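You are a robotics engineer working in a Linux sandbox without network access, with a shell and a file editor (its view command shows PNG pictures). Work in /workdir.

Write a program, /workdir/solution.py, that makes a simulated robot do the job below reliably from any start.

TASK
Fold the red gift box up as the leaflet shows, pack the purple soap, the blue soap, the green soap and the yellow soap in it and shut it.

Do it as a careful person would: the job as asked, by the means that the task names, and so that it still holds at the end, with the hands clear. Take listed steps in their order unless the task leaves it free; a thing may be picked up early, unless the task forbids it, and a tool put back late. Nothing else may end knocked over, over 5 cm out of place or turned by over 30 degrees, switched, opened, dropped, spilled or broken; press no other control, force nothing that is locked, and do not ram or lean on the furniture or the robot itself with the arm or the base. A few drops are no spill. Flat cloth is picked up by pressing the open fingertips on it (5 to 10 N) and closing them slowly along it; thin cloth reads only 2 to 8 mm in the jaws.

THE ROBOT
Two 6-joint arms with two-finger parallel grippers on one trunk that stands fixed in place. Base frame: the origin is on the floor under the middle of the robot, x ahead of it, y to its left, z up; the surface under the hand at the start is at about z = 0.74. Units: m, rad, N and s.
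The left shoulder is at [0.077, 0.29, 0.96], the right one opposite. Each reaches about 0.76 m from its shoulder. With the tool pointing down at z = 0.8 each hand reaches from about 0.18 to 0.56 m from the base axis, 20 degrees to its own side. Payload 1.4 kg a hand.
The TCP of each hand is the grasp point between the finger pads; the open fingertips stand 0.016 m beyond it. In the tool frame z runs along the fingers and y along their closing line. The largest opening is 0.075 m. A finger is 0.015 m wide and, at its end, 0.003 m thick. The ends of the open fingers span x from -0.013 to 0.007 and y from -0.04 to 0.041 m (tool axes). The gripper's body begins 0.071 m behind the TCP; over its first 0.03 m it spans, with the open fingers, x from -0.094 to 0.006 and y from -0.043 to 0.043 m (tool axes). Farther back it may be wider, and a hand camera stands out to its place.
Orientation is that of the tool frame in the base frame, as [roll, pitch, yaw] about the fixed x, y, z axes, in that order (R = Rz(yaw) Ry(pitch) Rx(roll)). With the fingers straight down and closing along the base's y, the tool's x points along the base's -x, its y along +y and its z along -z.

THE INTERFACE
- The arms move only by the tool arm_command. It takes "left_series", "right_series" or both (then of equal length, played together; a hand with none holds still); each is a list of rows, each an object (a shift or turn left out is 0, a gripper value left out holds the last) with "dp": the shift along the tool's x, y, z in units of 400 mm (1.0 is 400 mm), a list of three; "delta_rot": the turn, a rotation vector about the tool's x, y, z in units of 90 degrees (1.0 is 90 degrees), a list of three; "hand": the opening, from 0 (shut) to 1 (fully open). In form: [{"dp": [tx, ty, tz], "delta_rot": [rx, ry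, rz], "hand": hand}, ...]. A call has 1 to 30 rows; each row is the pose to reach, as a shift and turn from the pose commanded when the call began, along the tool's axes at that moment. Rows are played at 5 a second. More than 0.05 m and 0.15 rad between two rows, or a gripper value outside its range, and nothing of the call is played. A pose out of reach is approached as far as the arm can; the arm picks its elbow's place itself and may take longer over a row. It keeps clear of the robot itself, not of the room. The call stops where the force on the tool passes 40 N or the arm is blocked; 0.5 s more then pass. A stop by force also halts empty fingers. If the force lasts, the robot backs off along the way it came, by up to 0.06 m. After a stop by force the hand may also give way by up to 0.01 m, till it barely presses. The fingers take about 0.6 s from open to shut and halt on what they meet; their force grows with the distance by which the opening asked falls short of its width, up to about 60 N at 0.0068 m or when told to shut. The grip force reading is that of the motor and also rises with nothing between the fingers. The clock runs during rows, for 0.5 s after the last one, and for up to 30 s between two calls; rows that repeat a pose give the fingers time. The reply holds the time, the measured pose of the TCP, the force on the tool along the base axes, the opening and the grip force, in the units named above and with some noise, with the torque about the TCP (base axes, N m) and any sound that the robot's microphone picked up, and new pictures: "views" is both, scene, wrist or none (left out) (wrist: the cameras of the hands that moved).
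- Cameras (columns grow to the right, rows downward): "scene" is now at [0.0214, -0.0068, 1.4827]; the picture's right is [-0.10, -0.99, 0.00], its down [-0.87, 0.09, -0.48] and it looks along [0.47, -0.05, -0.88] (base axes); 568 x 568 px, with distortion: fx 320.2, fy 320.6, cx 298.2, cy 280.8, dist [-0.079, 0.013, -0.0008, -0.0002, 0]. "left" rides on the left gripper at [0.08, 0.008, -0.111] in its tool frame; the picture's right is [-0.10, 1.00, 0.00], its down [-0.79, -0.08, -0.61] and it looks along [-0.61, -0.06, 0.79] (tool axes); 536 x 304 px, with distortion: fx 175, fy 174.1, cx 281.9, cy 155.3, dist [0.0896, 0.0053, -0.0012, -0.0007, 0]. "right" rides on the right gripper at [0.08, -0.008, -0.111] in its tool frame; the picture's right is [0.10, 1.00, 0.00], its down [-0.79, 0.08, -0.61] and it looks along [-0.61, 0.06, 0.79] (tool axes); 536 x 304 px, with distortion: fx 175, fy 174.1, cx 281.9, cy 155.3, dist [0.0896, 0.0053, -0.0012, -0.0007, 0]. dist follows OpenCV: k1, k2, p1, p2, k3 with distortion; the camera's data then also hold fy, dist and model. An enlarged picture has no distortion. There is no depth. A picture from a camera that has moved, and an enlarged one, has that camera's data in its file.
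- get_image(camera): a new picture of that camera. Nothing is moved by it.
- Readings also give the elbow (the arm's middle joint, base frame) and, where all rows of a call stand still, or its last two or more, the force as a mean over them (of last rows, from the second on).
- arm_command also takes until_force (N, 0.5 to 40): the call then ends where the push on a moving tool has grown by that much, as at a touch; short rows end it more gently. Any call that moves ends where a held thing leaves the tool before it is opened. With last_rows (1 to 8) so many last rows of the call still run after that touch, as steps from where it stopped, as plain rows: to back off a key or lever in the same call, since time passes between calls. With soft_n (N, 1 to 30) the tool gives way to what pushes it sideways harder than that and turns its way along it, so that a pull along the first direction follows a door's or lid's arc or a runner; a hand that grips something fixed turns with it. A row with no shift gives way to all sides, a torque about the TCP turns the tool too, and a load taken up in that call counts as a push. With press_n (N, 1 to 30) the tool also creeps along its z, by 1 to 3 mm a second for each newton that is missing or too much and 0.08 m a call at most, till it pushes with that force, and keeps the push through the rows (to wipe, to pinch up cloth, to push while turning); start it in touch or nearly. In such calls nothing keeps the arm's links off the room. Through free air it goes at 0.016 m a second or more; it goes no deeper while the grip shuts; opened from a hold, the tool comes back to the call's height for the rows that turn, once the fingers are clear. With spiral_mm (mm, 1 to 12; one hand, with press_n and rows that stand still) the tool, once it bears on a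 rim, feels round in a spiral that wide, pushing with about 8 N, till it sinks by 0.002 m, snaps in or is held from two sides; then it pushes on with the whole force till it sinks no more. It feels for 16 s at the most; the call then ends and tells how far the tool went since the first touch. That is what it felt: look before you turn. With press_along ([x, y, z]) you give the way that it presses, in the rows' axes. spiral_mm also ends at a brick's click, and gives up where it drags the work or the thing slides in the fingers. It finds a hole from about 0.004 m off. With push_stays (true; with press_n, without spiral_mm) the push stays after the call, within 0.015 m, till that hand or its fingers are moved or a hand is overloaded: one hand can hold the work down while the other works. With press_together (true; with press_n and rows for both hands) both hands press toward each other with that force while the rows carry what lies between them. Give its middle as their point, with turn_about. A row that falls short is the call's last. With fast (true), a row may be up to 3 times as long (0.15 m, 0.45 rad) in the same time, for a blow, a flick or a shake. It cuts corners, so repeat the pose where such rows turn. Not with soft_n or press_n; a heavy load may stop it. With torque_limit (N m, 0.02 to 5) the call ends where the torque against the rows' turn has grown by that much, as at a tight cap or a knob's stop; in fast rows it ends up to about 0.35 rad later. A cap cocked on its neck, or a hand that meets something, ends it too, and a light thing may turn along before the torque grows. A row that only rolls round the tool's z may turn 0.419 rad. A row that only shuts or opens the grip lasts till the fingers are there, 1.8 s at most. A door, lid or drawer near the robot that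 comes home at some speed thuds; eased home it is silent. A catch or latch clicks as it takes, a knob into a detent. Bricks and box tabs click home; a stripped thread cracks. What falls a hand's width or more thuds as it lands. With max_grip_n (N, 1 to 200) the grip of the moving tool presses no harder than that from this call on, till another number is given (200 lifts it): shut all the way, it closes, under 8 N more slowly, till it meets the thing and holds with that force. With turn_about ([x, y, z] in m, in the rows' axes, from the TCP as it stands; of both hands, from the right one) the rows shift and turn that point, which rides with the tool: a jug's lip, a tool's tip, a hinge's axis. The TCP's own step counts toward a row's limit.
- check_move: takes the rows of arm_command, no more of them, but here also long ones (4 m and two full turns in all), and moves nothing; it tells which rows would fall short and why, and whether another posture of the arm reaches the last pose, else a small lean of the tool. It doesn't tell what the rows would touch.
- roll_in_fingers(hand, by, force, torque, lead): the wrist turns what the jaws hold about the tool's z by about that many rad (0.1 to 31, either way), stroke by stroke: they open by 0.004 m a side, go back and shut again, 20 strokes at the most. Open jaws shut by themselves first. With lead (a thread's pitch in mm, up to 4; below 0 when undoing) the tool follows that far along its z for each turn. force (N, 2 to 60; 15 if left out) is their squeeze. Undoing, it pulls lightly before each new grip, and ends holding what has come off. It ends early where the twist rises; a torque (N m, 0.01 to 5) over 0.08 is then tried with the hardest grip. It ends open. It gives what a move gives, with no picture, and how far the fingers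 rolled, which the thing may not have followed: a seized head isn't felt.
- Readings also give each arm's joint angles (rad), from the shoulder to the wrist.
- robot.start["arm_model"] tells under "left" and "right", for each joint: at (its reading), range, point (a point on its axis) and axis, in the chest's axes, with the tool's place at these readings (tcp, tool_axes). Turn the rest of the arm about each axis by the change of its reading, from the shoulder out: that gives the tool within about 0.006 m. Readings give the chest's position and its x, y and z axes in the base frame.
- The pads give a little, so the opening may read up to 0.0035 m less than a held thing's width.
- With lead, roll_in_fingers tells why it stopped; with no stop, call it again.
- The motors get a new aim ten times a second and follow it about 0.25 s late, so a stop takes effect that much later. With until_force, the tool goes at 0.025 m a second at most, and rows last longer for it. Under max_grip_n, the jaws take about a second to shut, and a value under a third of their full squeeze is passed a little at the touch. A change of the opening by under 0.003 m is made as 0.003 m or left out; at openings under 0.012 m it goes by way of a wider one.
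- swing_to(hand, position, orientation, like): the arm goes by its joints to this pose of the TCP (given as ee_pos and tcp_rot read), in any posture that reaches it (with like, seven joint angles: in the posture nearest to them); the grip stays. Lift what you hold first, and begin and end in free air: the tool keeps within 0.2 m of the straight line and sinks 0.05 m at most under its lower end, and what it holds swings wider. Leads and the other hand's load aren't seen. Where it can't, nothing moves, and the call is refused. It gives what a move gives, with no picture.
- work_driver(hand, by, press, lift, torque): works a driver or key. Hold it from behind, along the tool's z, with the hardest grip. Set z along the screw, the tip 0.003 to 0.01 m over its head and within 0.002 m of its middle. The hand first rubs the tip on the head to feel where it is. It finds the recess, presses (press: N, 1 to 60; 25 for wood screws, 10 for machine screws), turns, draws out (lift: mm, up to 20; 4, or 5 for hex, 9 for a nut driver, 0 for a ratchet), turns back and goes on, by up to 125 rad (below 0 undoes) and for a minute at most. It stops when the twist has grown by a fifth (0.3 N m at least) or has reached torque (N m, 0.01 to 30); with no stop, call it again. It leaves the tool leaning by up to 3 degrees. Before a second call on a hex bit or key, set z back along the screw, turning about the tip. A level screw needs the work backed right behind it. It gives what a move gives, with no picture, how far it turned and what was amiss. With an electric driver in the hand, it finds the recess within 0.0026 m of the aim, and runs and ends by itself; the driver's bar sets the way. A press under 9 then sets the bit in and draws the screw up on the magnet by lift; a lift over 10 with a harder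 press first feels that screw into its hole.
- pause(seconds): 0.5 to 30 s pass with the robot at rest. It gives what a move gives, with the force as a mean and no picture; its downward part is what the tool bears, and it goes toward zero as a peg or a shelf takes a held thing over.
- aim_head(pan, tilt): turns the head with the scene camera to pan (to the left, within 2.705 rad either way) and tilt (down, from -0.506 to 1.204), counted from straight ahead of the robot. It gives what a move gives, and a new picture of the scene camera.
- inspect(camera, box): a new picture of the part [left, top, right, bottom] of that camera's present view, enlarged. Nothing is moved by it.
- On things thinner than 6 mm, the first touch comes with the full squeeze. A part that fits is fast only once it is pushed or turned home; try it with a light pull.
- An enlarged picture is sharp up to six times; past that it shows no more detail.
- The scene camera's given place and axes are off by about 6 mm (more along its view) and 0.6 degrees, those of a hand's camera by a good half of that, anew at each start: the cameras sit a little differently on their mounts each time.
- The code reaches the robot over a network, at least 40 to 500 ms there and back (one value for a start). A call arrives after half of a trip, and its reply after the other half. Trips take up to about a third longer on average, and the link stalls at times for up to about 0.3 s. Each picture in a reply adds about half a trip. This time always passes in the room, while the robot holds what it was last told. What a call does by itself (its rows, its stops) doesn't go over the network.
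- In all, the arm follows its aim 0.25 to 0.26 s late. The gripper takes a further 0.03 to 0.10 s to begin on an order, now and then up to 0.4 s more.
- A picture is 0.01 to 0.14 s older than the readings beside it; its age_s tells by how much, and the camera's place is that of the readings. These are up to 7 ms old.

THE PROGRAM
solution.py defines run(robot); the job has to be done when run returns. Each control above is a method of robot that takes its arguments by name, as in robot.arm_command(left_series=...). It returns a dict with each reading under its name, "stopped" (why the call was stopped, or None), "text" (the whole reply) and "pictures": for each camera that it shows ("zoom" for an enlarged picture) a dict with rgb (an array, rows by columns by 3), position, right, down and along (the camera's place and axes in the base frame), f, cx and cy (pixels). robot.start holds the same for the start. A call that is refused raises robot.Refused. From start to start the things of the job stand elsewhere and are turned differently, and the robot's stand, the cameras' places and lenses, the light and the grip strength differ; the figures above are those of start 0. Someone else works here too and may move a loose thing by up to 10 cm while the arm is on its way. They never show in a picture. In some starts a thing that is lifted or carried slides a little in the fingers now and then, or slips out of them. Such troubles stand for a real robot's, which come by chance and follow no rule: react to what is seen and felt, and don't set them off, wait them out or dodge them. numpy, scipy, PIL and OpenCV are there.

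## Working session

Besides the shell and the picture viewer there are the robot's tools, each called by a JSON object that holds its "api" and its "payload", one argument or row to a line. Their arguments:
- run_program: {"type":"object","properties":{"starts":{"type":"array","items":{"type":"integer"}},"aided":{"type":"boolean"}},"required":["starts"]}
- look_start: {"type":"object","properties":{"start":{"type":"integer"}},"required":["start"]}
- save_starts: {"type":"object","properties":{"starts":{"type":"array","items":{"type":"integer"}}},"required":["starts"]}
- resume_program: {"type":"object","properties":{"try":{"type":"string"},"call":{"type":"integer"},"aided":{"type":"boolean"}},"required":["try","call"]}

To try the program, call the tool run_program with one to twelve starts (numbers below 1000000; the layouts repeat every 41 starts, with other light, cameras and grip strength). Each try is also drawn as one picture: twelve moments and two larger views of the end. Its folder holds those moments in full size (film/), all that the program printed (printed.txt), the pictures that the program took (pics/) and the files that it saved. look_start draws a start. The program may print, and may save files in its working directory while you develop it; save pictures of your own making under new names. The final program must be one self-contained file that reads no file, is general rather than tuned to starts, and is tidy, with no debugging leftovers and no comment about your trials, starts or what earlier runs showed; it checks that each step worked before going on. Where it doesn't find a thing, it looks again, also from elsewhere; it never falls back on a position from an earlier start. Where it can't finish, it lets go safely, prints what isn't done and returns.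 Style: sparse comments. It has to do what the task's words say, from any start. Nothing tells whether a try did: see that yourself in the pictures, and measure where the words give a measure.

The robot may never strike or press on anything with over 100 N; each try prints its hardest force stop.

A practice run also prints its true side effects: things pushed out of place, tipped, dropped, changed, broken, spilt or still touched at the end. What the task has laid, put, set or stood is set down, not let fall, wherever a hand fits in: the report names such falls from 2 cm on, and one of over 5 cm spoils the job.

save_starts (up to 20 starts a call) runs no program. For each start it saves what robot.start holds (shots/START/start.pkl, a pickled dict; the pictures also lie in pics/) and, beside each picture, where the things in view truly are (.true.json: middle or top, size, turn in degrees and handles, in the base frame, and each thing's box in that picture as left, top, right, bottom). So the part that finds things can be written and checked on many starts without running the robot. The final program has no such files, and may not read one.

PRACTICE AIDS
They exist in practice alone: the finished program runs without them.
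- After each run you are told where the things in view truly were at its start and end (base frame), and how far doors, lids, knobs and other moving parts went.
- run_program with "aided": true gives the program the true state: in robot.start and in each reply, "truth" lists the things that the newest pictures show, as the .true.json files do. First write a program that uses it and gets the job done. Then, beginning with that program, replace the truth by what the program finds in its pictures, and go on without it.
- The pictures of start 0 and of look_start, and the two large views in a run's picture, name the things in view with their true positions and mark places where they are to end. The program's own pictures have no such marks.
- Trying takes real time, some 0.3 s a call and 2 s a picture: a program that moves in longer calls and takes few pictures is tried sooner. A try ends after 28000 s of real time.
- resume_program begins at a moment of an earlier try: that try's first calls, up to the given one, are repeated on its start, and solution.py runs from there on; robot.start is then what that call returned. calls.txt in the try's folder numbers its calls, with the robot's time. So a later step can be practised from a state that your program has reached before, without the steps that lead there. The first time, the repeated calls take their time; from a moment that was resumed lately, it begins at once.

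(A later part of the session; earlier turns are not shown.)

```bash
cd /workdir && cat src/d_room.py dev/harness.py dev/ck.py dev/x_run.py dev/x_one.py
```

```text
SOAP = MM * np.array([68, 44, 21])
TOP = pose([0, 0, TABLE - 0.1]), np.array([2, 2, 0.1])
PLATE = pose([0.054, 0, 0.815]), np.array([0.114, 0.41, 0.042])
MOUNTS = [(pose([0.06, y, 0.9]), np.array([0.05, 0.05, 0.06])) for y in (-0.3, 0.3)]
ROBOT_BLOCKS = [PLATE, (pose([0, 0, 0.8]), np.array([0.045, 0.045, 0.75]))] + MOUNTS


def distances(P, blocks):
    """Signed distance of each point to the nearest block."""
    points = P.reshape(-1, 3).T
    near = np.ones(points.shape[1])
    for T, half in blocks:
        x, y, z = np.abs(T[:3, :3].T @ points - (T[:3, 3] @ T[:3, :3])[:, None]) - half[:, None]
        outside = np.sqrt(np.maximum(x, 0) ** 2 + np.maximum(y, 0) ** 2 + np.maximum(z, 0) ** 2)
        near = np.minimum(near, outside + np.minimum(np.maximum(np.maximum(x, y), z), 0))
    return near.reshape(P.shape[:-1])


def apart(P, radii, Q, others):
    d = dot(P, P)[..., None] + dot(Q, Q)[..., None, :] - 2 * P @ np.swapaxes(Q, -1, -2)
    return (np.sqrt(np.maximum(d, 0)) - radii[:, None] - others).min((-1, -2))


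def off_things(P, blocks, touching):
    """Room between a hand or arm and these blocks. With touching, the fingertips may meet them."""
    spare = distances(P, blocks) - RADII[:P.shape[-2]]
    spare[..., N_FINGERS:] -= 0.006
    if touching:
        spare[..., ENDS] = 1
    return spare.min(-1)


def off_itself(P):
    body = (distances(P[..., :-4, :], ROBOT_BLOCKS) - RADII[:-4] - 0.006).min(-1)
    return np.minimum(body, apart(P[..., :N_HAND, :], RADII[:N_HAND], P[..., -7:, :], RADII[-7:]) - 0.005)


def off_arm(P, other):
    return apart(P, RADII, other, RADII) - 0.008


class Room:
    """What the arms have to keep clear of. The edge's x axis points onto the table."""

    def __init__(self):
        self.edge, self.deep, self.ends = None, None, None
        self.fixtures, self.leaflet = [], []
        self.soaps = {}

    def depth(self, P):
        """How far these points are from falling off the table."""
        x, y, _ = np.moveaxis(apply(inv(self.edge), P), -1, 0)
        return np.minimum.reduce([x, self.deep - x, y - self.ends[0], self.ends[1] - y])

    def soap_blocks(self, without=()):
        return [(T, SOAP / 2) for name, T in self.soaps.items() if name not in without]

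    def off_fixtures(self, P):
        return (distances(P, self.fixtures) - RADII - 0.015).min(-1)

    def clearance(self, P, box=None, others=(), without=(), touching=False):
        things = [TOP] + (box.blocks(without) if box else []) + self.soap_blocks(without)
        return np.minimum.reduce([off_things(P, things, touching), self.off_fixtures(P), off_itself(P)]
                                 + [off_arm(P, other) for other in others])


def find_way(start, goal, spare, margin, rng):
    """A list of postures from start to goal between which nothing is in the way, or None."""
    margin = min(margin, spare(np.array([start, goal])).min() - 0.001)

    def free(a, b):
        steps = int(np.abs((b - a) * [1, 1, 0.7, 0.6, 0.5, 0.3]).max() / 0.02) + 2
        return (spare(np.linspace(a, b, steps)) > margin).all()

    low = np.maximum(np.minimum(start, goal) - 0.7, LOW + 0.1)
    high = np.minimum(np.maximum(start, goal) + 0.7, HIGH - 0.1)
    low[2], low[4], high[4] = max(low[2], 0.6), max(low[4], 0.35), min(high[4], 2.8)
    if free(start, goal):
        return [start, goal]
    trees = [[[start]], [[goal]]]
    for attempt in range(500):
        mine, theirs = trees[attempt % 2], trees[1 - attempt % 2]
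        aim = rng.uniform(low, high)
        way = min(mine, key=lambda w: np.linalg.norm(w[-1] - aim))
        aim = way[-1] + (aim - way[-1]) * min(1, rng.uniform(0.2, 0.8) / np.linalg.norm(aim - way[-1]))
        if not free(way[-1], aim):
            continue
        mine.append(way + [aim])
        back = min(theirs, key=lambda w: np.linalg.norm(w[-1] - aim))
        if free(aim, back[-1]):
            way = (way + [aim] + back[::-1])[::-1 if attempt % 2 else 1]
            short = way[:1]
            while len(way) > 1:
                way = way[next(i for i in range(len(way) - 1, 0, -1) if i == 1 or free(way[0], way[i])):]
                short.append(way[0])
            return short
    return None


def poses_along(arm, way, step):
    path = []
    for a, b in zip(way, way[1:]):
        poses = arm.at(np.linspace(a, b, 80))
        last = poses[0]
        for this, following in zip(poses, poses[1:]):
            d = gap(last, following)
            if np.linalg.norm(d[:3]) > step or np.linalg.norm(d[3:]) > 0.14:
                path.append(this)
                last = this
        path.append(poses[-1])
    return path
import pickle,base64,time,traceback
np.set_printoptions(precision=3,suppress=True,linewidth=200)
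NAMES={'right side':'side+','left side':'side-','right front ear':'front ear+','left front ear':'front ear-','right back ear':'back ear+','left back ear':'back ear-','front wall':'front','wall top':'rim','inner wall':'inner','back wall':'back','lid':'lid','right lid wing':'wing+','left lid wing':'wing-','lid flap':'flap'}
short=lambda n:n.replace('front ear','fe').replace('back ear','be')
LOGF=open('log.txt','w'); OBS=[]; BRIEF=[]; T_START=time.time()
def log(*a): print(*a,file=LOGF,flush=True)
def brief(s): BRIEF.append(s); log('##',s)
G=globals()
def hook(name,owner=None):
    def deco(f):
        old=getattr(owner,name) if owner else G.get(name)
        g=lambda *a,**k:f(old,*a,**k)
        if owner: setattr(owner,name,g)
        else: G[name]=g
    return deco
Rig.n=0; Rig.watch=None; Rig.truth=None
@hook('call',Rig)
def _(old,s,name,**k):
    r=old(s,name,**k); s.n+=1
    more=[l for l in r['text'].split('\n') if not l.startswith(('left_','right_','chest','head pan','clock')) and 'joints allow' not in l and not l.startswith('stops so far')]
    if more and name=='arm_command':
        log('  !',s.n,' | '.join(more)[:260]); t=' '.join(more)
        BRIEF.append('!%d:'%s.n+('slip' if 'held thing' in t else 'reach' if 'out of reach' in t else 'stop' if r['stopped'] else t.replace('heard: ','')[:14]))
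    if 'truth' in r and r.get('pictures'): s.truth=r['truth']
    return r
def true_box(s,prior):
    T={t['name'][13:] or 'box':t for t in s.truth if t['name'].startswith('red')}; A={NAMES[k]:v['now'] for k,v in T.items() if k in NAMES}; P=prior.T
    if 'box' in T: c=T['box']['centre']; P=lying(c[0],c[1],T['box']['yaw']*DEG)
    B=prior.but(A,P)
    if 'back' not in A and 'lid' in T:
        c=T['lid']['centre']; l=B.angles['lid']*DEG; y=apply(inv(P),c)[1]-0.0865
        B=B.but({'back':(np.arctan2(c[2]-0.7415,y)-np.arctan2(0.0816*np.sin(l),0.048+0.0816*np.cos(l)))/DEG})
    return B,set(A),T.get('box',{}).get('tilt',0)
def true_soaps(s): return [pose(t['centre'],turn([0,0,t['yaw']*DEG])) for t in s.truth if t['name']=='soap']
def fmt(B,names): return ','.join('%.0f'%B.angles[n] for n in names)
def keep(s,tag,pic,**more):
    OBS.append(dict(tag=tag,n=s.n,pic={**{k:v for k,v in pic.items() if k!='rgb'},'png':cv2.imencode('.png',pic['rgb'][:,:,::-1])[1].tobytes()},truth=s.truth,balls=s.balls(),skew=s.skew,white=s.white,room=pickle.dumps(s.room.__dict__),
        prior=s.box and (s.box.T,s.box.angles),reply={k:v for k,v in s.reply.items() if k not in('pictures','truth')},arm={h:(s.arm[h].errors,s.arm[h].mount) for h in SIDE},**more))
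TAG=['survey',()]
@hook('view_of')
def _(old,s,camera,picture=None):
    if picture is not None and camera!='scene': return old(s,camera,picture)
    picture=picture or picture_of(s,camera)
    keep(s,TAG[0],picture,camera=camera,names=TAG[1]); return old(s,camera,picture)
def picture_of(s,camera): return s.call('get_image',camera=camera)['pictures'][camera]
def tagged(name,tag):
    @hook(name)
    def _(old,s,*a):
        was=TAG[:]; TAG[:]=tag,a[0] if a else ()
        try: return old(s,*a)
        finally: TAG[:]=was
for _a in(('see_box','box'),('see_soaps','soaps'),('box_still_there','still'),('soap_offset','hover'),('calibrate','cal')): tagged(*_a)
Rig.world=np.eye(4)
@hook('survey')
def _(old,s):
    old(s); r=s.room; f=inv(r.edge)@r.leaflet[0][0]
    if s.truth: s.world=s.box.T@inv(true_box(s,s.box)[0].T)
    log('survey edge %.0f %.1f deep %.0f ends %.0f %.0f leaflet %.0f %.0f'%(r.edge[:3,3]@r.edge[:3,0]*1e3,np.arctan2(r.edge[1,0],r.edge[0,0])/DEG,r.deep*1e3,r.ends[0]*1e3,r.ends[1]*1e3,f[0,3]*1e3-100,f[1,3]*1e3),'skew',(gap(np.eye(4),s.skew)*1e3).round(),'world',(gap(inv(s.world)@s.box.T,s.box.T)*1e3).round())
@hook('see_box')
def _(old,s,names=()):
    was=s.box; mf=[]; keepf=G['find_box']
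    def fb(*a): r=keepf(*a); mf.append(round(float(r[1]),2)); return r
    G['find_box']=fb
    try: old(s,names)
    finally: G['find_box']=keepf
    B=s.box; d=gap(was.T,B.T); X,seen,tilt=true_box(s,B) if s.truth else (B,set(),0); e=gap(s.world@X.T,B.T)
    log('  box',s.n,edge_xy(s,B.T),'moved',(B.T[:3,:3].T@d[:3]*1e3).round()[:2],'%.1f'%(d[5]/DEG),'err',(e[:2]*1e3).round(),'%.1f'%(e[5]/DEG),mf,'tilt %s'%tilt if tilt else '',' '.join('%s %.0f%s'%(short(n),B.angles[n],'/%.0f'%X.angles[n] if n in seen else '') for n in CREASES if max(abs(B.angles[n]),abs(X.angles[n]))>1))
    names=list(names)
    if names: BRIEF[-1]+='='+fmt(B,names[:3] if 'side' not in names[0] else names[:1])
    bad=[short(n)+'%.0f/%.0f'%(B.angles[n],X.angles[n]) for n in seen if abs(B.angles[n]-X.angles[n])>9]
    if bad: brief('VIS[%s]'%' '.join(bad))
@hook('see_soaps')
def _(old,s):
    was=dict(s.room.soaps); old(s); S=true_soaps(s) if s.truth else []
    for n,T in s.room.soaps.items():
        m=np.linalg.norm(gap(was[n],T)[:2]) if n in was else 1; U=min(S+[T@pose([1,0,0])],key=lambda U:np.linalg.norm((s.world@U)[:2,3]-T[:2,3])); e=gap(s.world@U,T)
        if m>0.006 or 0.006<np.linalg.norm(e[:3])<0.9: log('  soap',n,edge_xy(s,T),'moved %.0f'%(m*1e3),'err',(e[:3]*1e3).round(),'%.0f'%(wrap(e[5],np.pi)/DEG),[t['tilt'] for t in s.truth or [] if t['name']=='soap' and t['tilt']])
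@hook('box_still_there')
def _(old,s):
    r=old(s)
    if not r: brief('boxmoved')
    return r
@hook('soap_offset')
def _(old,s,n,h):
    r=old(s,n,h); T=s.room.soaps[n]
    if r is None: brief('soapgone')
    else: d=gap(T,r@T); log('     offset',(T[:3,:3].T@d[:3]*1e3).round()[:2],'%.0f'%(d[5]/DEG))
    return r
CALS=[]
@hook('fit_camera')
def _(old,*a): r=old(*a); CALS.append(round(r[1]*1e3,1)); return r
@hook('calibrate')
def _(old,s,h):
    CALS.clear(); old(s,h); a=s.arm[h]
    log('cal',h,len(a.views),(a.errors[:6]/DEG).round(1),(a.errors[6:9]*1e3).round(1),(a.errors[12:]*1e3).round(1),'res',*[round(1e3*np.linalg.norm((a.camera(r)@inv(a.mount)-v@inv(a.mount))[:3,3]),1) for r,v in a.views],'mf',*CALS)
    brief('cal%d'%len(a.views))
def state(s): return pickle.dumps({**{k:v for k,v in s.__dict__.items() if k not in('robot','reply','arm','room','box','truth','watch','job','plan','scene','last_look')},'scene':{k:s.scene.__dict__[k] for k in('T','f','centre','dist','size')},'arm':{h:s.arm[h].__dict__ for h in SIDE},'room':s.room.__dict__,'box':(s.box.T,s.box.angles)})
def checkpoint(s,tag):
    open(f'ck{s.n}.pkl','wb').write(state(s)); log('CK',s.n,tag,'t=%.0f clock=%.0f'%(time.time()-T_START,s.reply['clock'])); pickle.dump(OBS,open('obs.pkl','wb'))
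def restore(s):
    d=pickle.loads(base64.b64decode(STATE))
    for h in SIDE: s.arm[h].__dict__.update(d['arm'][h])
    s.room.__dict__.update(d.pop('room')); s.box=Box(*d.pop('box')); d.pop('arm'); s.scene=View.__new__(View); s.scene.__dict__.update(d.pop('scene')); s.__dict__.update(d)
def where_in(s,h):
    B=s.box.T; W=inv(B)@s.where(h); return (W[:3,3]*1000+[0,0,1.5])
RAW=[]
@hook('advance',Stroke)
def _(old,k,end):
    s=k.rig; job=s.job; W=k.work; R=s.box.T[:3,:3].T; i=lambda v:' '.join('%d'%round(x) for x in v)
    for e in [*range(k.done+CHUNK,end,CHUNK),end]:
        old(k,e); miss=k.miss(); j=e-1; mark=W.marks.get(e,''); t=''; B=None
        if k.helpers and AIDED and (WATCH==2 and mark not in('table','press') and k.loads[k.hand][j].any() or WATCH and (mark in('held','deepest','squeezed','latch','ajar') or W.grips.get(e)==200) or WATCH==3):
            s.truth=None; picture_of(s,'scene'); tr=s.truth or []; B,seen,tilt=true_box(s,s.box) if tr else (s.box,set(),0)
            if not set(job.moving)<=seen: picture_of(s,k.hand); s.truth=tr+[x for x in s.truth or [] if x['name'] not in {y['name'] for y in tr}]; B,seen,tilt=true_box(s,s.box)
            t='true %s d %s%s'%(','.join('%.0f'%B.angles[n] if n in seen else '?' for n in job.moving+[n for n in ALSO if n not in job.moving]),(R@(s.world@B.T-s.box.T)[:3,3]*1000).round()[:2],' tilt %s'%tilt if tilt else '')
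        log('    ',s.n,j,mark,fmt(W.boxes[j],job.moving) if k.helpers else '',t,'w%.0f g%.0f e[%s] L[%s] x[%s] F[%s] t%.0f'%(s.width(k.hand)*1e3,s.reply[k.hand+'_grip_force'],i(-R@miss*1000),i(R@k.loads[k.hand][j,:3]),i(R@k.extra),i(R@s.reply[k.hand+'_force']),s.trim[k.hand][2]*1e3),
            *['| e[%s] F[%s] t%.0f'%(i(R@(s.where(o)-k.poses[o][j])[:3,3]*1000),i(R@s.reply[o+'_force']),s.trim[o][2]*1e3) for o in k.helpers])
Rig.job=None
@hook('perform')
def _(old,s,job,h,a,b):
    checkpoint(s,'before '+job.moving[0]); z=job.work.poses[a,len(job.work.boxes)//3]; p=job.helper.poses[b,9]
    log('  job',job.moving[0],h,'z',z[:3,2].round(2),'x',z[:3,0].round(1),'p',(z[:2,3]*1e3).round(),'| pin',(p[:2,3]*1e3).round(),p[:3,2].round(2),'from',fmt(s.box,job.moving))
    BRIEF.append(short('roll' if 'rim' in job.after and 'side+' in job.after else 'shut' if job.after.get('back',0)>60 else job.moving[0])+h[0].upper())
    s.job=job; old(s,job,h,a,b); s.job=None
def edge_xy(s,T): return '%.0f,%.0f,%.0f'%(*(apply(inv(s.room.edge),T[:3,3])[:2]*1e3),wrap(np.arctan2(T[1,0],T[0,0])-np.arctan2(s.room.edge[1,0],s.room.edge[0,0])-np.pi)/DEG)
for _name in('tow_box','drag_blank'):
    @hook(_name)
    def _(old,s,goal,_name=_name): checkpoint(s,_name); log('  ',_name,edge_xy(s,s.box.T),'->',edge_xy(s,goal)); BRIEF.append(_name[:3]); old(s,goal)
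@hook('carry')
def _(old,s,n,h,f,w,l,g):
    checkpoint(s,'carry'); log('  carry',n,h,edge_xy(s,s.room.soaps[n]),'->',edge_xy(s,g),'leans %.0f %.0f tip %.0f'%(lean_of(f),lean_of(l),np.arccos(min(1,g[2,2]))/DEG)); old(s,n,h,f,w,l,g)
    d=gap(g,s.room.soaps[n]); brief('%s%s(%.0f)'%('PK' if in_tray(s.box,g) else 'pk',h[0].upper(),np.linalg.norm(d[:2])*1e3)); log('     off',(g[:3,:3].T@d[:3]*1e3).round(),'%.0f'%(wrap(d[5],np.pi)/DEG))
@hook('press')
def _(old,s,h,T,f,shift=0*UP,friction=0.4,meanwhile=None):
    if shift.any(): log('  draw',h,(shift*1e3).round(),'lean %.0f'%lean_of(T)); return old(s,h,T,f,shift,friction)
    W=inv(s.box.T)@T; log('  press',h,(W[:3,3]*1e3).round(),'z',W[:3,2].round(2),'x',W[:3,0].round(2)); BRIEF.append('prs'); old(s,h,T,f,meanwhile=meanwhile)
    if AIDED: picture_of(s,'scene'); log('     true',fmt(true_box(s,s.box)[0],['front','rim','inner']))
@hook('draw_nearer')
def _(old,s,n):
    T=s.room.soaps[n]; r=old(s,n)
    if r: brief('draw(%.0f)'%(np.linalg.norm(gap(T,s.room.soaps[n])[:2])*1e3))
    return r
@hook('plan_places')
def _(old,s,jobs):
    if 1: s.plan=old(s,{n:j for n,j in jobs.items() if not folded(s.box,n)})
    log('plan',[(short(n),edge_xy(s,P.T)) for n,(P,_) in s.plan.items()]); return s.plan
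def run(robot):
    if STATE:
        for h in(*SIDE,'scene'): robot.start.setdefault('pictures',{}).setdefault(h,dict(position=[0,0,0],right=[1,0,0],down=[0,1,0],along=[0,0,1],rgb=np.uint8(np.random.rand(8,8,3)*200)))
    G['AIDED']='truth' in robot.start; s=Rig(robot)
    if STATE: restore(s); G['survey']=G['calibrate']=lambda *a:None
    try: MAIN(s); brief('DONE')
    except (Failed,robot.Refused) as e: brief('FAILED %s'%e); log(traceback.format_exc())
    except Exception: brief('ERROR '+traceback.format_exc()[-700:])
    if s.box: checkpoint(s,'end')
    if LOOK_AWAY:
        try: s.robot.aim_head(pan=2.6,tilt=-0.4)
        except Exception: pass
    print(' '.join(BRIEF),'| n=%d clock=%.0f t=%.0f'%(s.n,s.reply['clock'],time.time()-T_START))
CHUNK=99; LOOK_AWAY=False; WATCH=1; ALSO=[]; MAIN=lambda s:do_the_job(s)
# rig in the state of a checkpoint, on the dry robot
_n=__name__; __name__='x'; exec(open('/workdir/dev/dry.py').read()); __name__=_n
REAL={name: make for make, names in STAGES for name in names}
def from_ck(run,call=None):
    fs=glob.glob(f'/workdir/runs/{run}/ck*.pkl'); f=max(fs,key=lambda f:int(f.split('ck')[-1][:-4])) if call is None else f'/workdir/runs/{run}/ck{call}.pkl'
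    global N; N=int(run.split('start')[1])%41
    d=pickle.load(open(f,'rb')); b=Bot(N); s=Rig(b)
    for h in SIDE: s.arm[h].__dict__.update(d['arm'][h])
    s.room.__dict__.update(d.pop('room')); s.box=Box(*d.pop('box')); d.pop('arm'); s.scene=View.__new__(View); s.scene.__dict__.update(d.pop('scene')); s.__dict__.update(d)
    for h in SIDE:
        T=s.asked[h]@inv(TIP); b.r[h+'_ee_pos']=T[:3,3]; b.r[h+'_tcp_rot']=Rotation.from_matrix(T[:3,:3]).as_euler('xyz')
    s.reply=b.r; return s
def exy(s,T): return '%.0f,%.0f,%.0f'%(*(apply(inv(s.room.edge),T[:3,3])[:2]*1e3),wrap(np.arctan2(T[1,0],T[0,0])-np.arctan2(s.room.edge[1,0],s.room.edge[0,0])-np.pi)/DEG)
WATCH=1; LOOK_AWAY=True
@hook('perform')
def _(old,s,job,h,a,b):
    roll='side+' in job.after and 'rim' in job.after; lid=job.after.get('back',0)>60
    G.update(ALSO=['front ear+','front ear-'] if roll else ['front','wing+','wing-','back ear+','back ear-'] if lid else []); old(s,job,h,a,b)
LOOK_AWAY=True
def one(s,n,seed=0):
    job=MAKERS[n](s.box.but(T=HOME),n,np.random.default_rng(seed)); sc,*way=best_way(s,job,s.box.place,s.room.soap_blocks(s.inside()),True); log('score',sc)
    if not way[0]:
        jobs={n:job}; job,way=get_ready(s,n,jobs,{n:(s.box,np.ones((1,3))*9),'shut':(s.box,np.ones((1,3))*9),'back':(s.box,np.ones((1,3))*9)})
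    earlier={n:s.box.angles[n] for n in job.after}; perform(s,job,*way); see_box(s,earlier)
```

```bash
cd /workdir && grep -n "^def \|^class " src/f_see.py src/e_camera.py src/b_arm.py src/a_math.py && sed -n '/^def fit_box/,/^def search_box/p' src/f_see.py && sed -n '/^def find_box/,/^def /p' src/f_see.py
```

```text
src/f_see.py:1:def rim_pieces(step=0.012):
src/f_see.py:20:def rim_faces(F):
src/f_see.py:24:def rim_of(box):
src/f_see.py:28:def drawn(view, box, T=None):
src/f_see.py:48:def coarse(image, scale):
src/f_see.py:53:class Match:
src/f_see.py:98:def red_in(*views):
src/f_see.py:102:def slid(T, x):
src/f_see.py:106:def fit_box(match, box, loose, scales):
src/f_see.py:117:def edges_seen(view, box, T):
src/f_see.py:130:def fit_camera(view, box, shift, swing, scales):
src/f_see.py:155:def search_box(view, box, turns):
src/f_see.py:170:def search_angles(match, box, names):
src/f_see.py:183:def find_box(view, box, earlier):
src/f_see.py:199:def wood_in(view, box):
src/f_see.py:214:def find_table(view, box, room):
src/f_see.py:231:def leaflet_block(foot, thickness):
src/f_see.py:235:def find_leaflet(view, box, room, wood):
src/f_see.py:248:def level(T, height):
src/f_see.py:252:def in_tray(box, T):
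src/f_see.py:256:def find_soap(view, name, box, room, about=None):
src/e_camera.py:4:def camera_pose(picture):
src/e_camera.py:9:def white_of(picture):
src/e_camera.py:18:def fill(canvas, polygons, value):
src/e_camera.py:22:def fill_hull(canvas, pixels, value):
src/e_camera.py:26:def block_points(T, half, count=2):
src/e_camera.py:30:class View:
src/e_camera.py:111:def hidden(eye, P, balls):
src/b_arm.py:26:def links(hand, q):
src/b_arm.py:49:def joints(hand, T):
src/b_arm.py:67:def leeway(q):
src/b_arm.py:74:def give(hand, q, load):
src/b_arm.py:85:def hand_spheres(T, opening):
src/b_arm.py:92:def spheres(hand, q, opening):
src/b_arm.py:101:class Arm:
src/a_math.py:17:class Failed(Exception):
src/a_math.py:21:class Stopped(Exception):
src/a_math.py:25:def unit(v):
src/a_math.py:30:def dot(a, b):
src/a_math.py:34:def turn(w):
src/a_math.py:39:def rotvec(R):
src/a_math.py:43:def pose(p=(0, 0, 0), R=np.eye(3)):
src/a_math.py:50:def inv(T):
src/a_math.py:55:def apply(T, P):
src/a_math.py:59:def shifted(T, d):
src/a_math.py:63:def backed(T, d):
src/a_math.py:67:def frame(z, x):
src/a_math.py:73:def gap(A, B):
src/a_math.py:78:def nudged(T, d):
src/a_math.py:82:def between(A, B, step=0.04, swing=0.13):
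src/a_math.py:88:def wrap(a, period=2 * np.pi):
src/a_math.py:92:def every(*choices):
def fit_box(match, box, loose, scales):
    """Refines the base's pose and the angles, each as freely as loose says."""
    def changed(x):
        angles = {name: max(box.angles[name] + turn, -60 * ("ear" in name)) for name, turn in zip(loose, x[3:])}
        return box.but(angles, slid(box.T, x))

    spread = np.r_[0.03, 0.03, 0.2, list(loose.values())]
    step = np.r_[MM, MM, 0.005, [{"back": 0.4, "lid": 0.5, "front": 0.8}.get(name, 1.5) for name in loose]]
    return changed(match.fit(lambda x: match.drawings(changed(x)), spread, step, scales))


def edges_seen(view, box, T):
    """Points on the flat blank's outline, the way across it in the picture, and where the red ends along that."""
    faces = rim_faces(np.array(list(box.frames.values())))[RIM_CUT]
    P = np.concatenate([faces[:, 0] + share * (faces[:, 1] - faces[:, 0]) for share in (0.25, 0.5, 0.75)])
    pixels = view.project(P, T)
    along = unit(view.project(P + 0.05 * np.tile(faces[:, 1] - faces[:, 0], (3, 1)), T) - pixels + 1e-9)
    across = along[:, ::-1] * [-1, 1]
    lines = np.float32(pixels[:, None] + across[:, None] * np.arange(-4.5, 4.6, 0.5)[:, None])
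    red, free = (cv2.remap(np.float32(image), lines, None, cv2.INTER_LINEAR) for image in (view.red, view.free))
    good = (free.min(1) > 0.9) & (red[:, :3].min(1) > 0.7) & (red[:, -3:].max(1) < 0.3)
    return P[good], across[good], (dot(pixels, across) + (red > 0.5).sum(1) / 4 + red.sum(1) / 4 - 4.75)[good]


def fit_camera(view, box, shift, swing, scales):
    """The camera's true pose, found from the flat blank in its picture, and how uncertain its place is."""
    middle = view.T[:3, 3] + 0.8 * (view.T[2, 3] - TABLE) * view.T[:3, 2]
    spread = np.repeat([shift, swing], 3)

    def moved(x):
        return shifted(nudged(view.T, x), (turn(x[3:]) - np.eye(3)) @ (view.T[:3, 3] - middle))

    def misfit(x):
        return np.r_[(dot(view.project(P, moved(x)), across) - ends) / 0.3, x / spread]

    x = red_in(view).fit(lambda x: [drawn(view, box, moved(x))], spread, np.repeat([MM, 0.008], 3), scales)
    for _ in range(4):
        P, across, ends = edges_seen(view, box, moved(x))
        fit = least_squares(misfit, x, loss="cauchy", x_scale=spread)
        x = fit.x
    inliers = np.abs(fit.fun) < 2
    J = approx_fprime(x, misfit, 1e-6)[inliers | (np.arange(len(inliers)) >= len(P))]
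    return moved(x), np.sqrt(np.trace(np.linalg.inv(J.T @ J)[:3, :3])) / inliers.mean() ** 4


GRID = 0.005
PLAN = np.stack(np.meshgrid(np.arange(-0.3, 1.1, GRID), np.arange(-1, 1, GRID), [TABLE], indexing="ij"), -1)[:, :, 0]


def search_box(view, box, turns):
def find_box(view, box, earlier):
    """The box as the view shows it, and how badly that fits. Some panels may still stand as they did earlier."""
    match = red_in(view)
    box = match.best([box.but(earlier), box])
    box = match.best([fit_box(match, X, {}, (16, 8, 4)) for X in (box, search_box(view, box, np.arange(-4, 5) * 0.1))])
    groups = [next((chain for chain in CHAINS if name in chain), (name,)) for name in earlier]
    groups = sorted(set(groups), key=groups.index)
    for group in groups * min(len(groups), 2):
        box = match.best([fit_box(match, X, dict.fromkeys(group, 8), (8, 4)) for X in search_angles(match, box, group)])
    box = fit_box(match, box, {name: 5 if name in earlier else 2 for name in CREASES if name in earlier or box.angles[name]}, (4, 2, 2))
    # The rim is too narrow for its own angle to show.
    both = box.angles["rim"] + box.angles["inner"]
    rim = np.interp(both, [0, 30, 105, 180], [0, 26, 45, 86])
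    return box.but({"rim": rim, "inner": both - rim}), match.misfit(match.drawings(box))


def wood_in(view, box):
```

```bash
cd /workdir && cat dev/lg.sh dev/jobs.py; ls runs | tail -12; for s in runs/093_*; do echo $s; tail -n 3 $s/printed.txt | cut -c1-900; done
```

```text
#!/bin/bash
# dev/lg.sh RUN FROM TO : condensed log between call numbers
awk -v a=$2 -v b=$3 '{n=0; if ($1 ~ /^[0-9]+$/) n=$1; else if ($1=="CK"||$1=="box"||$1=="!") n=$2; if (n>0) cur=n} cur>=a && cur<=b' /workdir/runs/$1*/log.txt | grep -v "^## VIS" | sed 's/ x\[0 0 0\]//; s/ L\[0 0 0\]//; s/ t=[0-9]* clock=[0-9]*//; s/^ *//; s/  */ /g; s/ t-\?[01]\b//g; s/ d \[ \?-\?[01]\. -\?[01]\.\]//; s/(the readings.*//; s/front [0-9/]* rim [0-9/]* inner [0-9/]* side+ [0-9/]* fe+ [89][0-9/]* //' | cut -c1-${4:-190}
# python dev/jobs.py RUN PATTERN [MAXLINES] : one block per job with the result
import sys,glob,re
for f in sorted(glob.glob('/workdir/runs/%s*/log.txt'%sys.argv[1])):
    L=open(f).read().split('\n'); m=int(sys.argv[3]) if len(sys.argv)>3 else 0
    for i,l in enumerate(L):
        if l.startswith('  job') and re.search(sys.argv[2],l):
            j=next(k for k in range(i+1,len(L)) if L[k].startswith(('  box','CK','## F')) or k==len(L)-1)
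            name=re.match(r'  job (.*?) (left|right)',l)[1].replace('front ear','fe').replace('back ear','be')
            res=re.search(r' '+re.escape(name)+r' (\S+)',L[j]); rows=[x for x in L[i+1:j] if re.match(r'\s+\d+ \d+',x)]
            sq=lambda s:re.sub(r'\s+',' ',s.replace('front ear','fe').replace('back ear','be').replace(' x[0 0 0]','').replace(' L[0 0 0]','')).strip()
            print(f.split('/')[-2][9:],L[i-1].split()[1],sq(l[5:].split('| pin')[0]),'=>',res and res[1],'last',rows and rows[-1].split()[1])
            for x in rows[-m:] if m else []: print('     ',sq(x)[:150])
091_start41
092_start41
093_start107
093_start111
093_start116
093_start83
093_start84
093_start87
093_start89
093_start90
093_start91
093_start94
runs/093_start107
cal7 cal10 pkL(3) pkL(6) pkL(3) pkL(2) dra side+L !136:stop=83 side-R=90 fe+L=73 tow tow fe-R=79 tow frontL !242:slip !243:stop=1,8,1 frontL=43,14,2 rollL !281:slip prs prs prs prs prs=50,50,64 rollL !342:slip prs !350:click, click=92,80,89 be-R=100 tow be+R=91 wing+L=93 wing-R=95 flapR=67 lidR=32,2 backR=19,45 PKL(8) PKL(5) PKL(5) PKL(181) PKL(1) tow shutR=44,56,31 tow VIS[flap48/67] shutR=46,56,65 tow shutR=49,54,67 shutR=48,55,66 tow VIS[inner93/104 rim85/75] shutR=88,104,86 VIS[inner93/104 lid104/93 rim85/74] DONE | n=674 clock=1438 t=2036
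runs/093_start111
cal10 cal10 pkL(6) pkL(8) dra dra dra side+L=87 tow side-R=85 pkL(4) !199:slip pkL(192) pkL(7) fe+L boxmoved=-39 pkL(2) fe+L boxmoved=-39 fe+L=75 FAILED there is no way to fold the front ear- | n=250 clock=532 t=1060
runs/093_start116
cal10 cal9 !63:slip pkL(190) pkL(9) pkL(13) pkL(7) draw(49) draw(48) draw(81) pkR(14) side-R=85 tow side+L=87 pkL(7) fe+L=76 tow fe-R=85 frontL=42,15,2 rollL !288:slip prs !297:click, click=90,80,89 VIS[rim80/92] be-R=90 VIS[rim80/92] tow be+L=91 pkL(2) wing+L=1 pkL(4) tow wing+L=1 pkR(4) wing+L boxmoved=2 wing+L=92 wing-R=92 flapL=59 tow tow lidR=7,16 FAILED there is no way to fold the back | n=543 clock=1119 t=1659
runs/093_start83
cal9 cal7 pkL(7) pkL(9) pkL(4) side+L=87 tow side-R=86 fe+L=75 tow fe-R=82 tow frontL=38,15,2 rollL !255:slip prs !263:click, click=91,53,67 rollR prs prs prs prs prs=92,55,69 rollL prs prs prs prs prs=92,57,70 rollL prs prs prs prs prs=91,56,69 VIS[fe-80/90 rim56/90] rollR prs prs prs prs prs=90,55,69 rollL prs prs prs prs prs=92,54,67 VIS[fe-81/90] tow VIS[fe+80/90] tow VIS[fe+79/90] tow VIS[fe+80/90] tow VIS[fe+79/90] rollL prs prs prs prs prs=90,62,74 VIS[fe+79/90] tow !654:slip VIS[fe-80/90] tow tow rollL prs prs prs prs prs=90,59,72 VIS[fe-80/90] tow tow tow VIS[rim59/92] tow VIS[rim59/92] tow tow tow VIS[rim60/92] tow rollR prs prs prs prs prs=91,60,72 VIS[rim60/93] FAILED the inner does not stay folded | n=830 clock=1458 t=2180
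runs/093_start84
cal10 cal10 !62:slip pkL(308) pkL(13) pkL(7) side-R=85 tow side+L=85 fe+L=77 tow fe-R=80 tow frontL=38,15,2 VIS[inner2/18 rim15/1] tow VIS[inner2/18] rollL !244:slip !245:slip !246:slip prs !254:click, click=88,85,93 be-R=100 tow be+R=90 wing+L=60 wing+L=92 wing-R=90 flapR=65 lidR=34,0 backR=23,42 PKL(1) PKL(2) PKL(4) soapgone PKL(279) PKL(1) shutR=87,103,86 DONE | n=504 clock=935 t=1491
runs/093_start87
cal10 cal10 pkR(1) side-R=86 pkL(5) tow side+L=93 fe+L=76 fe-R=73 tow frontL=40,18,3 rollL !227:slip prs prs prs !250:click, click=90,84,92 pkR(2) be-R=92 tow pkR(4) be+L=100 pkR(3) pkR(3) wing+L=16 wing+L=94 wing-R=92 pkR(3) flapL=62 pkR(7) lidL boxmoved=0,1 lidL=30,2 pkR(3) FAILED there is no way to fold the back | n=522 clock=1078 t=1734
runs/093_start89
cal7 cal9 pkL(4) pkL(3) draw(79) pkL(4) pkL(2) dra dra side+L=88 side-R=85 fe+L=77 tow fe-R=83 tow frontL=43,11,2 VIS[rim11/1 inner2/18] tow VIS[rim11/1 inner2/18] rollL !295:stop=33,84,92 VIS[front33/50 rim84/8 inner92/59] rollL !318:stop=43,76,86 rollL !334:stop=43,76,86 VIS[rim76/8 inner86/61] rollL !349:stop=44,73,83 tow tow tow tow rollL prs !394:slip prs prs prs prs=53,50,64 tow tow tow tow rollL=55,47,61 tow tow tow tow rollR=57,48,63 tow tow tow tow rollR=52,50,64 tow VIS[inner64/74] tow VIS[inner64/74] tow VIS[inner63/74] tow VIS[inner64/74] rollL=53,47,62 FAILED the inner does not stay folded | n=630 clock=1267 t=1967
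runs/093_start90
cal8 cal10 pkL(2) pkR(3) draw(29) pkL(1) pkL(2) !108:slip pkL(44) pkL(4) dra side+L=25 side+L=88 side-R=83 fe+L=77 tow fe-R=81 tow frontL=39,16,2 VIS[inner2/15] rollL !303:stop=47,36,34 rollL !318:slip prs !324:click, click=89,80,89 be-R=99 tow be+R=90 wing+L=56 wing+L=101 tow wing-R=89 flapR=59 lidR=33,0 backR=19,44 PKL(3) PKL(1) PKR(2) PKL(3) shutR=87,99,86 DONE | n=598 clock=1065 t=1471
runs/093_start91
cal10 cal10 pkL(4) pkR(3) pkL(3) side+L=86 VIS[be+-31/-14] pkL(3) side-R=86 VIS[be+-31/-14] fe+L=78 VIS[be+-31/-14] tow VIS[be+-31/-14] fe-R=84 VIS[be+-31/-14] pkL(5) tow VIS[be+-32/-14] frontL=40,18,3 VIS[be+-30/-14] rollL !260:slip prs !267:slip !270:click, click=90,78,87 be-R=101 pkL(5) tow be+L=98 pkL(3) pkL(3) FAILED there is no way to fold the wing+ | n=360 clock=773 t=1281
runs/093_start94
cal10 cal9 pkL(4) side-L=85 tow tow side+L !115:stop=0 side+L=85 VIS[be+-29/-13] fe+L=77 VIS[be+-29/-13] tow VIS[be+-29/-13] fe-R=81 VIS[be+-29/-13] tow frontL=38,18,3 VIS[inner3/15] rollL prs !242:slip prs prs prs prs=52,53,67 tow rollL=53,52,66 rollL=53,51,65 tow rollL=53,51,65 tow VIS[fe+91/82] rollL=54,52,66 tow tow VIS[fe-95/82] tow VIS[fe-95/82] rollL=51,45,60 tow VIS[fe-94/82] rollL=50,48,62 tow !462:stop tow tow rollL=53,50,64 tow rollR prs prs !529:click, click !534:stop !535:the right fore=90,84,92 tow !538:the right fore !540:the right fore !541:the right fore !542:the right fore be+R=97 be-R=92 tow wing+R=93 tow wing-R=92 flapR=66 lidR !694:stop=22,0 backR !707:stop=1,38 backR=12,44 backR=22,45 PKL(1) PKL(7) PKL(10) PKL(10) PKL(1) tow shutR !814:stop FAILED the box is not to be seen as it should stand | n=824 clock=1907 t=2827
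```

```bash
cd /workdir && cat dev/sides.py | head -20; python dev/sides.py 093 | cut -c1-260
```

```text
import re,sys,glob
for f in sorted(glob.glob('runs/%s*/log.txt'%sys.argv[1])):
    out=[]; last=''
    for l in open(f):
        if l.startswith('  job'): last=l.split()[1][0]+(l.split()[2][-1] if l.split()[2].startswith('ear') else l.split()[1][-1])
        if l.startswith('  tow_box'): last='T'
        if l.startswith('  box') and last:
            g=lambda n:(re.search(n+r' (-?\d+)(?:/(-?\d+))?',l) or [0,'0',None])
            v=lambda n:g(n)[2] or g(n)[1]+'?'
            out.append('%s %s,%s'%(last,v(r'side\+'),v('side-'))+(' [%s %s %s]'%(v('front'),v('rim'),v('inner')) if last=='ft' else ''))
            if last=='ft' and sum(o.startswith('ft') for o in out)>1: break
            last=''
    print(f.split('/')[1][4:],' | '.join(out))
start107 s+ 84,0? | s- 84,90? | f+ 75,91? | f- 78?,83? | ft 77,83 [1? 8? 1?] | ft 75,82 [43? 14? 2?]
start111 s+ 88,0? | s- 87?,86 | f+ 88,85 | f+ 84,85 | f+ 82,85
start116 s- 0?,85 | s+ 87?,85? | f+ 83,85 | f- 83,81 | ft 81?,82 [42? 15? 2?] | ft 90,90 [90? 92 89?]
start83 s+ 86,0? | s- 86?,86 | f+ 82?,86 | f- 82?,82 | ft 81?,81? [38? 15? 2?] | ft 89,89 [91? 53? 67?]
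start84 s- 0?,85 | s+ 85?,85 | f+ 81?,85 | f- 80?,81? | ft 81,81? [41 1 18] | ft 89,89 [88? 85? 93?]
start87 s- 0?,86 | s+ 94,86 | f+ 91?,86 | f- 91?,80 | ft 87,80 [40? 18? 3?] | ft 89,89 [90? 84? 92?]
start89 s+ 88?,0? | s- 88?,85? | f+ 83?,85? | f- 84?,82 | ft 82,81? [42 1 18] | ft 84,84? [50 8 59]
start90 s+ 25?,0? | s+ 88,0? | s- 88,84 | f+ 80,84 | f- 79,80 | ft 79?,80? [39? 16? 15] | ft 84,84 [47? 36? 34?]
start91 s+ 86,0? | s- 86,87 | f+ 78,87 | f- 77,80 | ft 77,80 [40? 18? 3?] | ft 90?,89 [90? 78? 87?]
start94 s- 0?,84 | s+ 0?,83 | s+ 86,83 | f+ 80,83 | f- 80?,81 | ft 78,81 [38? 18? 15] | ft 86,84 [52? 53? 67?]
```

```bash
cd /workdir && grep -n "job front\|job rim\|job inner" runs/093_start89/log.txt | head -5; dev/lg.sh 093_start89 280 300; echo; dev/lg.sh 093_start90 290 330
```

```text
119:  job front ear+ left z [-0.47 -0.17 -0.87] x [-0.4  0.9  0. ] p [  88. -128.] | pin [-42.  57.] [-0.17 -0.1  -0.98] from -36
131:  job front ear- right z [ 0.36 -0.21 -0.91] x [0.9 0.4 0.3] p [ -91. -125.] | pin [-0. -8.] [-0.08 -0.25 -0.96] from -38
143:  job front left z [-0.34  0.04 -0.94] x [ 0.9  0.  -0.3] p [   0. -152.] | pin [-8. 68.] [ 0.31 -0.73 -0.62] from 0,0,0
170:  job front left z [-0.34  0.   -0.94] x [ 0.9  0.  -0.3] p [ 23. -88.] | pin [17. 35.] [ 0.32 -0.37 -0.87] from 43,11,2
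180:  job front left z [-0.64  0.   -0.77] x [ 0.8  0.  -0.6] p [ 23. -89.] | pin [-4. 59.] [ 0.17 -0.31 -0.94] from 33,84,92
CK 281 tow_box
tow_box 98,360,11 -> 95,270,0
box 286 100,274,1 moved [-5. -4.] 0.9 err [-2. 0.] 0.3 [0.02] front 43/41 rim 11/1 inner 2/18 side+ 83/81 fe+ 76/78 be+ -35 side- 81 fe- 81 be- -37/-36
CK 286 before front
job front left z [-0.34 0. -0.94] x [ 0.9 0. -0.3] p [ 23. -88.] | pin [17. 35.] [ 0.32 -0.37 -0.87] from 43,11,2
290 4 43,11,2 w60 g0 e[1 0 1] F[1 2 1] | e[-1 2 1] F[-2 0 12]
291 11 83,29,72 w57 g0 e[-2 2 0] L[0 0 -4] F[0 0 6] | e[0 3 1] F[-3 2 24]
292 13 82,32,82 w54 g1 e[-2 2 3] L[0 -1 -5] F[3 2 10] | e[0 3 1] F[-2 1 22]
293 15 82,38,92 w48 g1 e[-1 4 6] L[0 -3 -4] x[0 -1 -4] F[2 3 23] | e[0 3 0] F[-2 -2 23] t2
294 17 83,42,100 w43 g2 e[1 5 6] L[0 -3 -3] x[-2 -1 -8] F[5 3 28] | e[0 3 1] F[-2 -1 19] t2
! 295 stopped in row 4 (left hand): the force on the tool passed its limit at 43 N 

290 69 42,32,12 w30 g0 e[2 0 -3] F[0 0 -1] t-2 | e[0 0 -2] F[-1 0 -2] t2
box 293 119,161,11 moved [0. 1.] -0.1 err [-1. -1.] 0.5 [0.01] front 39 rim 16 inner 2/15 side+ 79 fe+ 77/77 be+ -27/-26 side- 80 fe- 80 be- -31/-30
CK 294 before front
job front left z [-0.5 0. -0.87] x [ 0.9 0. -0.5] p [ 46. -88.] | pin [-62. 50.] [ 0.14 -0.06 -0.99] from 39,16,2
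298 4 39,16,2 w60 g0 e[-1 0 0] F[2 -1 1] t-2 | e[-1 -2 2] F[2 -2 12] t2
299 11 83,29,72 w57 g0 e[-2 2 1] L[0 0 -4] F[-1 1 7] t-2 | e[1 -1 1] F[0 -2 26] t3
300 13 82,32,82 w54 g1 e[-2 1 3] L[0 -1 -5] F[3 1 12] t-2 | e[-1 -2 1] F[2 -2 25] t4
301 15 82,38,92 w48 g1 e[-2 3 7] L[0 -3 -4] x[-1 -1 -3] F[8 0 24] t-2 | e[-1 -2 1] F[1 -3 21] t4
302 17 83,42,100 w43 g2 e[-2 5 6] L[0 -3 -3] x[-3 0 -7] F[9 2 26] t-2 | e[1 -1 1] F[-2 -2 20] t4
! 303 stopped in row 4 (left hand): the force on the tool passed its limit at 41 N 
box 308 119,158,12 moved [1. 3.] 1.0 err [-2. -1.] 0.5 [0.02] be+ -27/-26 side- 83/84 fe- 81 be- -31/-30
CK 309 before front
job front left z [-0.64 0. -0.77] x [ 0.8 0. -0.6] p [ 46. -88.] | pin [-22. 53.] [ 0.12 -0.07 -0.99] from 47,36,34
313 4 47,36,34 w60 g0 e[0 1 0] F[-1 -1 0] | e[0 -1 3] F[-1 0 12] t-2
314 11 83,36,72 w57 g1 e[3 1 0] L[0 -1 -4] F[0 1 6] | e[0 0 3] F[0 -1 26]
315 13 82,36,82 w55 g2 e[3 5 -1] L[0 -2 -5] x[-2 0 -3] F[1 3 6] | e[1 1 2] F[-2 -3 25]
316 15 82,38,92 w49 g3 e[1 2 -3] L[0 -3 -4] x[-4 -1 -4] F[3 4 6] | e[1 0 2] F[-3 -4 24]
317 17 83,42,100 w42 g3 e[1 1 2] L[0 -3 -3] x[-1 -2 0] F[3 6 6] | e[-1 1 2] F[-2 -3 22]
! 318 stopped in row 14 (left hand): the held thing left the tool; the commanded pose is now the measured one
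320 31 latch 90,90,90 true 90,53,122,90,90 d [-1. -2.] w11 g6 e[-4 0 3] L[0 0 -3] F[2 0 7] | e[0 1 0] F[0 0 0]
press right [-81. -84. 51.] z [ 0.12 -0.07 -0.99] x [-0.07 0.99 -0.08]
322 2 w0 g42 e[-2 0 2] F[0 0 2] t-2
323 4 press w0 g42 e[-2 1 5] L[0 0 -9] F[1 2 16] t-4
! 324 heard: click, click
324 8 press w0 g42 e[0 4 1] L[0 0 -22] F[1 1 29] t-3
327 12 w0 g42 e[1 3 -1] F[0 0 -2] t-2
true 89,88,91
330 46 90,90,90 w34 g0 e[1 -2 -3] F[0 0 -1] | e[0 0 -2] F[0 -1 -2] t-2
```

```bash
cd /workdir && sed -n '/^def search_box/,/^def find_box/p' src/f_see.py; cat dev/ed.py; grep -n "wrap_\|lambda" dev/dry.py | cut -c1-220; dev/lg.sh 093_start107 535 575 200
```

```text
def search_box(view, box, turns):
    """Where on the table the box, turned by one of these angles, covers most red."""
    shown, best = view.at(2 * view.red - 1, PLAN), (-np.inf, None)
    patch = np.stack(np.meshgrid(*[np.arange(-72, 73) * GRID] * 2, [-HALF_CARD], indexing="ij"), -1)[:, :, 0] + box.T[:3, 3]
    for angle in turns:
        turned = box.but(T=slid(box.T, [0, 0, angle]))
        shadow = np.zeros(patch.shape[:2], np.uint8)
        for block in turned.blocks():
            fill_hull(shadow, (view.on_plane(view.project(block_points(*block)), TABLE) - patch[0, 0])[:, 1::-1] / GRID, 1)
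        score = cv2.filter2D(shown, -1, np.float32(shadow), borderType=cv2.BORDER_CONSTANT)
        if score.max() > best[0]:
            best = (score.max(), pose(PLAN.reshape(-1, 3)[np.argmax(score)] + HALF_CARD * UP, turned.T[:3, :3]))
    return box.but(T=best[1])


def search_angles(match, box, names):
    """The few likeliest sets of angles for these panels."""
    step = (3, 6, 11)[len(names) - 1]
    grid = every(*[np.arange(-51 * ("ear" in name), 120 if len(names) == 1 else 100, step) for name in names]).T
    boxes = [box] + [box.but(zip(names, angles)) for angles in grid]
    costs = match.costs(map(match.drawings, boxes), 4)
    costs[1:] += 0.3 * np.abs(grid - [box.angles[name] for name in names]).sum(1)
    return [boxes[k] for k in np.argsort(costs)[:len(names)]]


CHAINS = ("front", "rim", "inner"), ("back", "lid")


def find_box(view, box, earlier):
import re,sys
def sub(path,old,new,count=1):
    s=open(path).read()
    assert s.count(old)>=1,(path,old[:80])
    assert count==0 or s.count(old)==count,(path,s.count(old),old[:80])
    open(path,'w').write(s.replace(old,new))
def cut(path,start,end,new):
    s=open(path).read(); i=s.index(start); j=s.index(end,i+1) if end else len(s)
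    open(path,'w').write(s[:i]+new+s[j:])
4:short=lambda n:n.replace('front ear','fe').replace('back ear','be')
31:def wrap_(name,f):
38:wrap_('perform',lambda rig,job,h,a,b:(short(list(job.after)[0])+h[0].upper()) if V else 'shut' if 'flap' in job.after and 'lid' in job.after else job.moving[0][0])
39:wrap_('tow_box',lambda rig,g:'tow[%s]'%edge_xy(rig,g[:3,3]) if V else 'T'); wrap_('drag_blank',lambda rig,g:'drag[%s]'%edge_xy(rig,g[:3,3]))
40:wrap_('carry',lambda rig,n,h,f,w,l,g:'%s%d%s%s'%('PK' if in_tray(rig.box,g) else 'p',n,h[0].upper(),'' if in_tray(rig.box,g) or not V else '(%s)'%edge_xy(rig,g[:3,3])))
41:wrap_('press',lambda rig,h,T,f,s=0,mu=0:'hook%s%.0f/%.0f'%(h[0].upper(),np.linalg.norm(s)*1e3,lean_of(T)) if mu else '')
42:Stroke.miss=lambda k,h=None:np.zeros(3); Stroke.bear=lambda k,h:0; Rig.where=lambda s,h:s.aim(h)
43:JOBS=nominal_jobs(); nominal_jobs=lambda:JOBS
45:for _n in list(MAKERS): MAKERS[_n]=lambda box,name,rng:JOBS[name]
box 537 118,512,13 moved [-2. -9.] 3.4 err [-0. -1.] -0.1 [0.02] front 91 rim 82 inner 91 back 19 lid 45 flap 71 side+ 89/89 fe+ 89 be+ 89 wing+ 92/93 side- 90 fe- 90 be- 100 wing- 94
soap purple 281,502,-7 moved 12 err [-11. -9. 0.] -9 []
soap yellow 327,427,7 moved 6 err [-2. -8. 0.] 14 []
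box 539 118,512,13 moved [-0. 0.] -0.1 err [-0. -1.] -0.2 [0.04] front 91 rim 82 inner 91 back 20 lid 44 flap 70 side+ 89/89 fe+ 89 be+ 89 wing+ 92/93 side- 90 fe- 90 be- 100 wing- 93
CK 539 carry
carry blue left 44,631,-39 -> 88,465,-167 leans 7 7 tip 0
offset [0. 0.] 0
soap blue 93,471,10 moved 8 err [ 3. -1. 0.] -3 []
soap purple 282,503,-7 moved 0 err [-11. -9. 0.] -8 []
soap yellow 332,426,15 moved 5 err [ -0. -12. 0.] 23 []
## PKL(8)
off [7. 5. 0.] -3
box 552 118,512,13 moved [ 0. -0.] 0.0 err [-0. -1.] -0.2 [0.01] front 92/89 rim 82/85 inner 91/94 back 19/22 lid 44/41 flap 70/67 side+ 89/89 fe+ 89/90 be+ 90/92 wing+ 92/93 side- 90 fe- 90 be- 100 w
box 553 118,512,13 moved [-0. -0.] 0.0 err [-0. -1.] -0.2 [0.04] front 92/89 rim 83/85 inner 91/94 back 19/22 lid 44/41 flap 71/67 side+ 89/89 fe+ 89/90 be+ 90/92 wing+ 92/93 side- 90 fe- 90 be- 100 w
CK 553 carry
carry purple left 282,503,-7 -> 73,528,13 leans 35 17 tip 18
offset [ -1. -14.] 8
soap yellow 328,426,10 moved 4 err [ -3. -10. 0.] 18 []
## PKL(5)
off [-5. -4. -9.] -1
box 565 118,512,13 moved [0. 0.] 0.0 err [-0. -1.] -0.1 [0.03] front 91/89 rim 83/85 inner 92/94 back 20/22 lid 44/41 flap 70/67 side+ 89/89 fe+ 89/90 be+ 90/92 wing+ 92/93 side- 90 fe- 90 be- 100 win
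box 566 118,512,13 moved [-0. -0.] -0.0 err [-0. -1.] -0.1 [0.02] front 91/89 rim 84/85 inner 92/94 back 19/22 lid 45/41 flap 70/67 side+ 89/89 fe+ 89/90 be+ 90/92 wing+ 92/93 side- 90 fe- 90 be- 100 
CK 566 carry
carry green left 108,695,-130 -> 151,546,-167 leans 28 30 tip 12
offset [1. 7.] 1
soap yellow 331,426,14 moved 3 err [ -0. -12. 0.] 22 []
## PKL(5)
off [ 1. 4. -5.] -2
```

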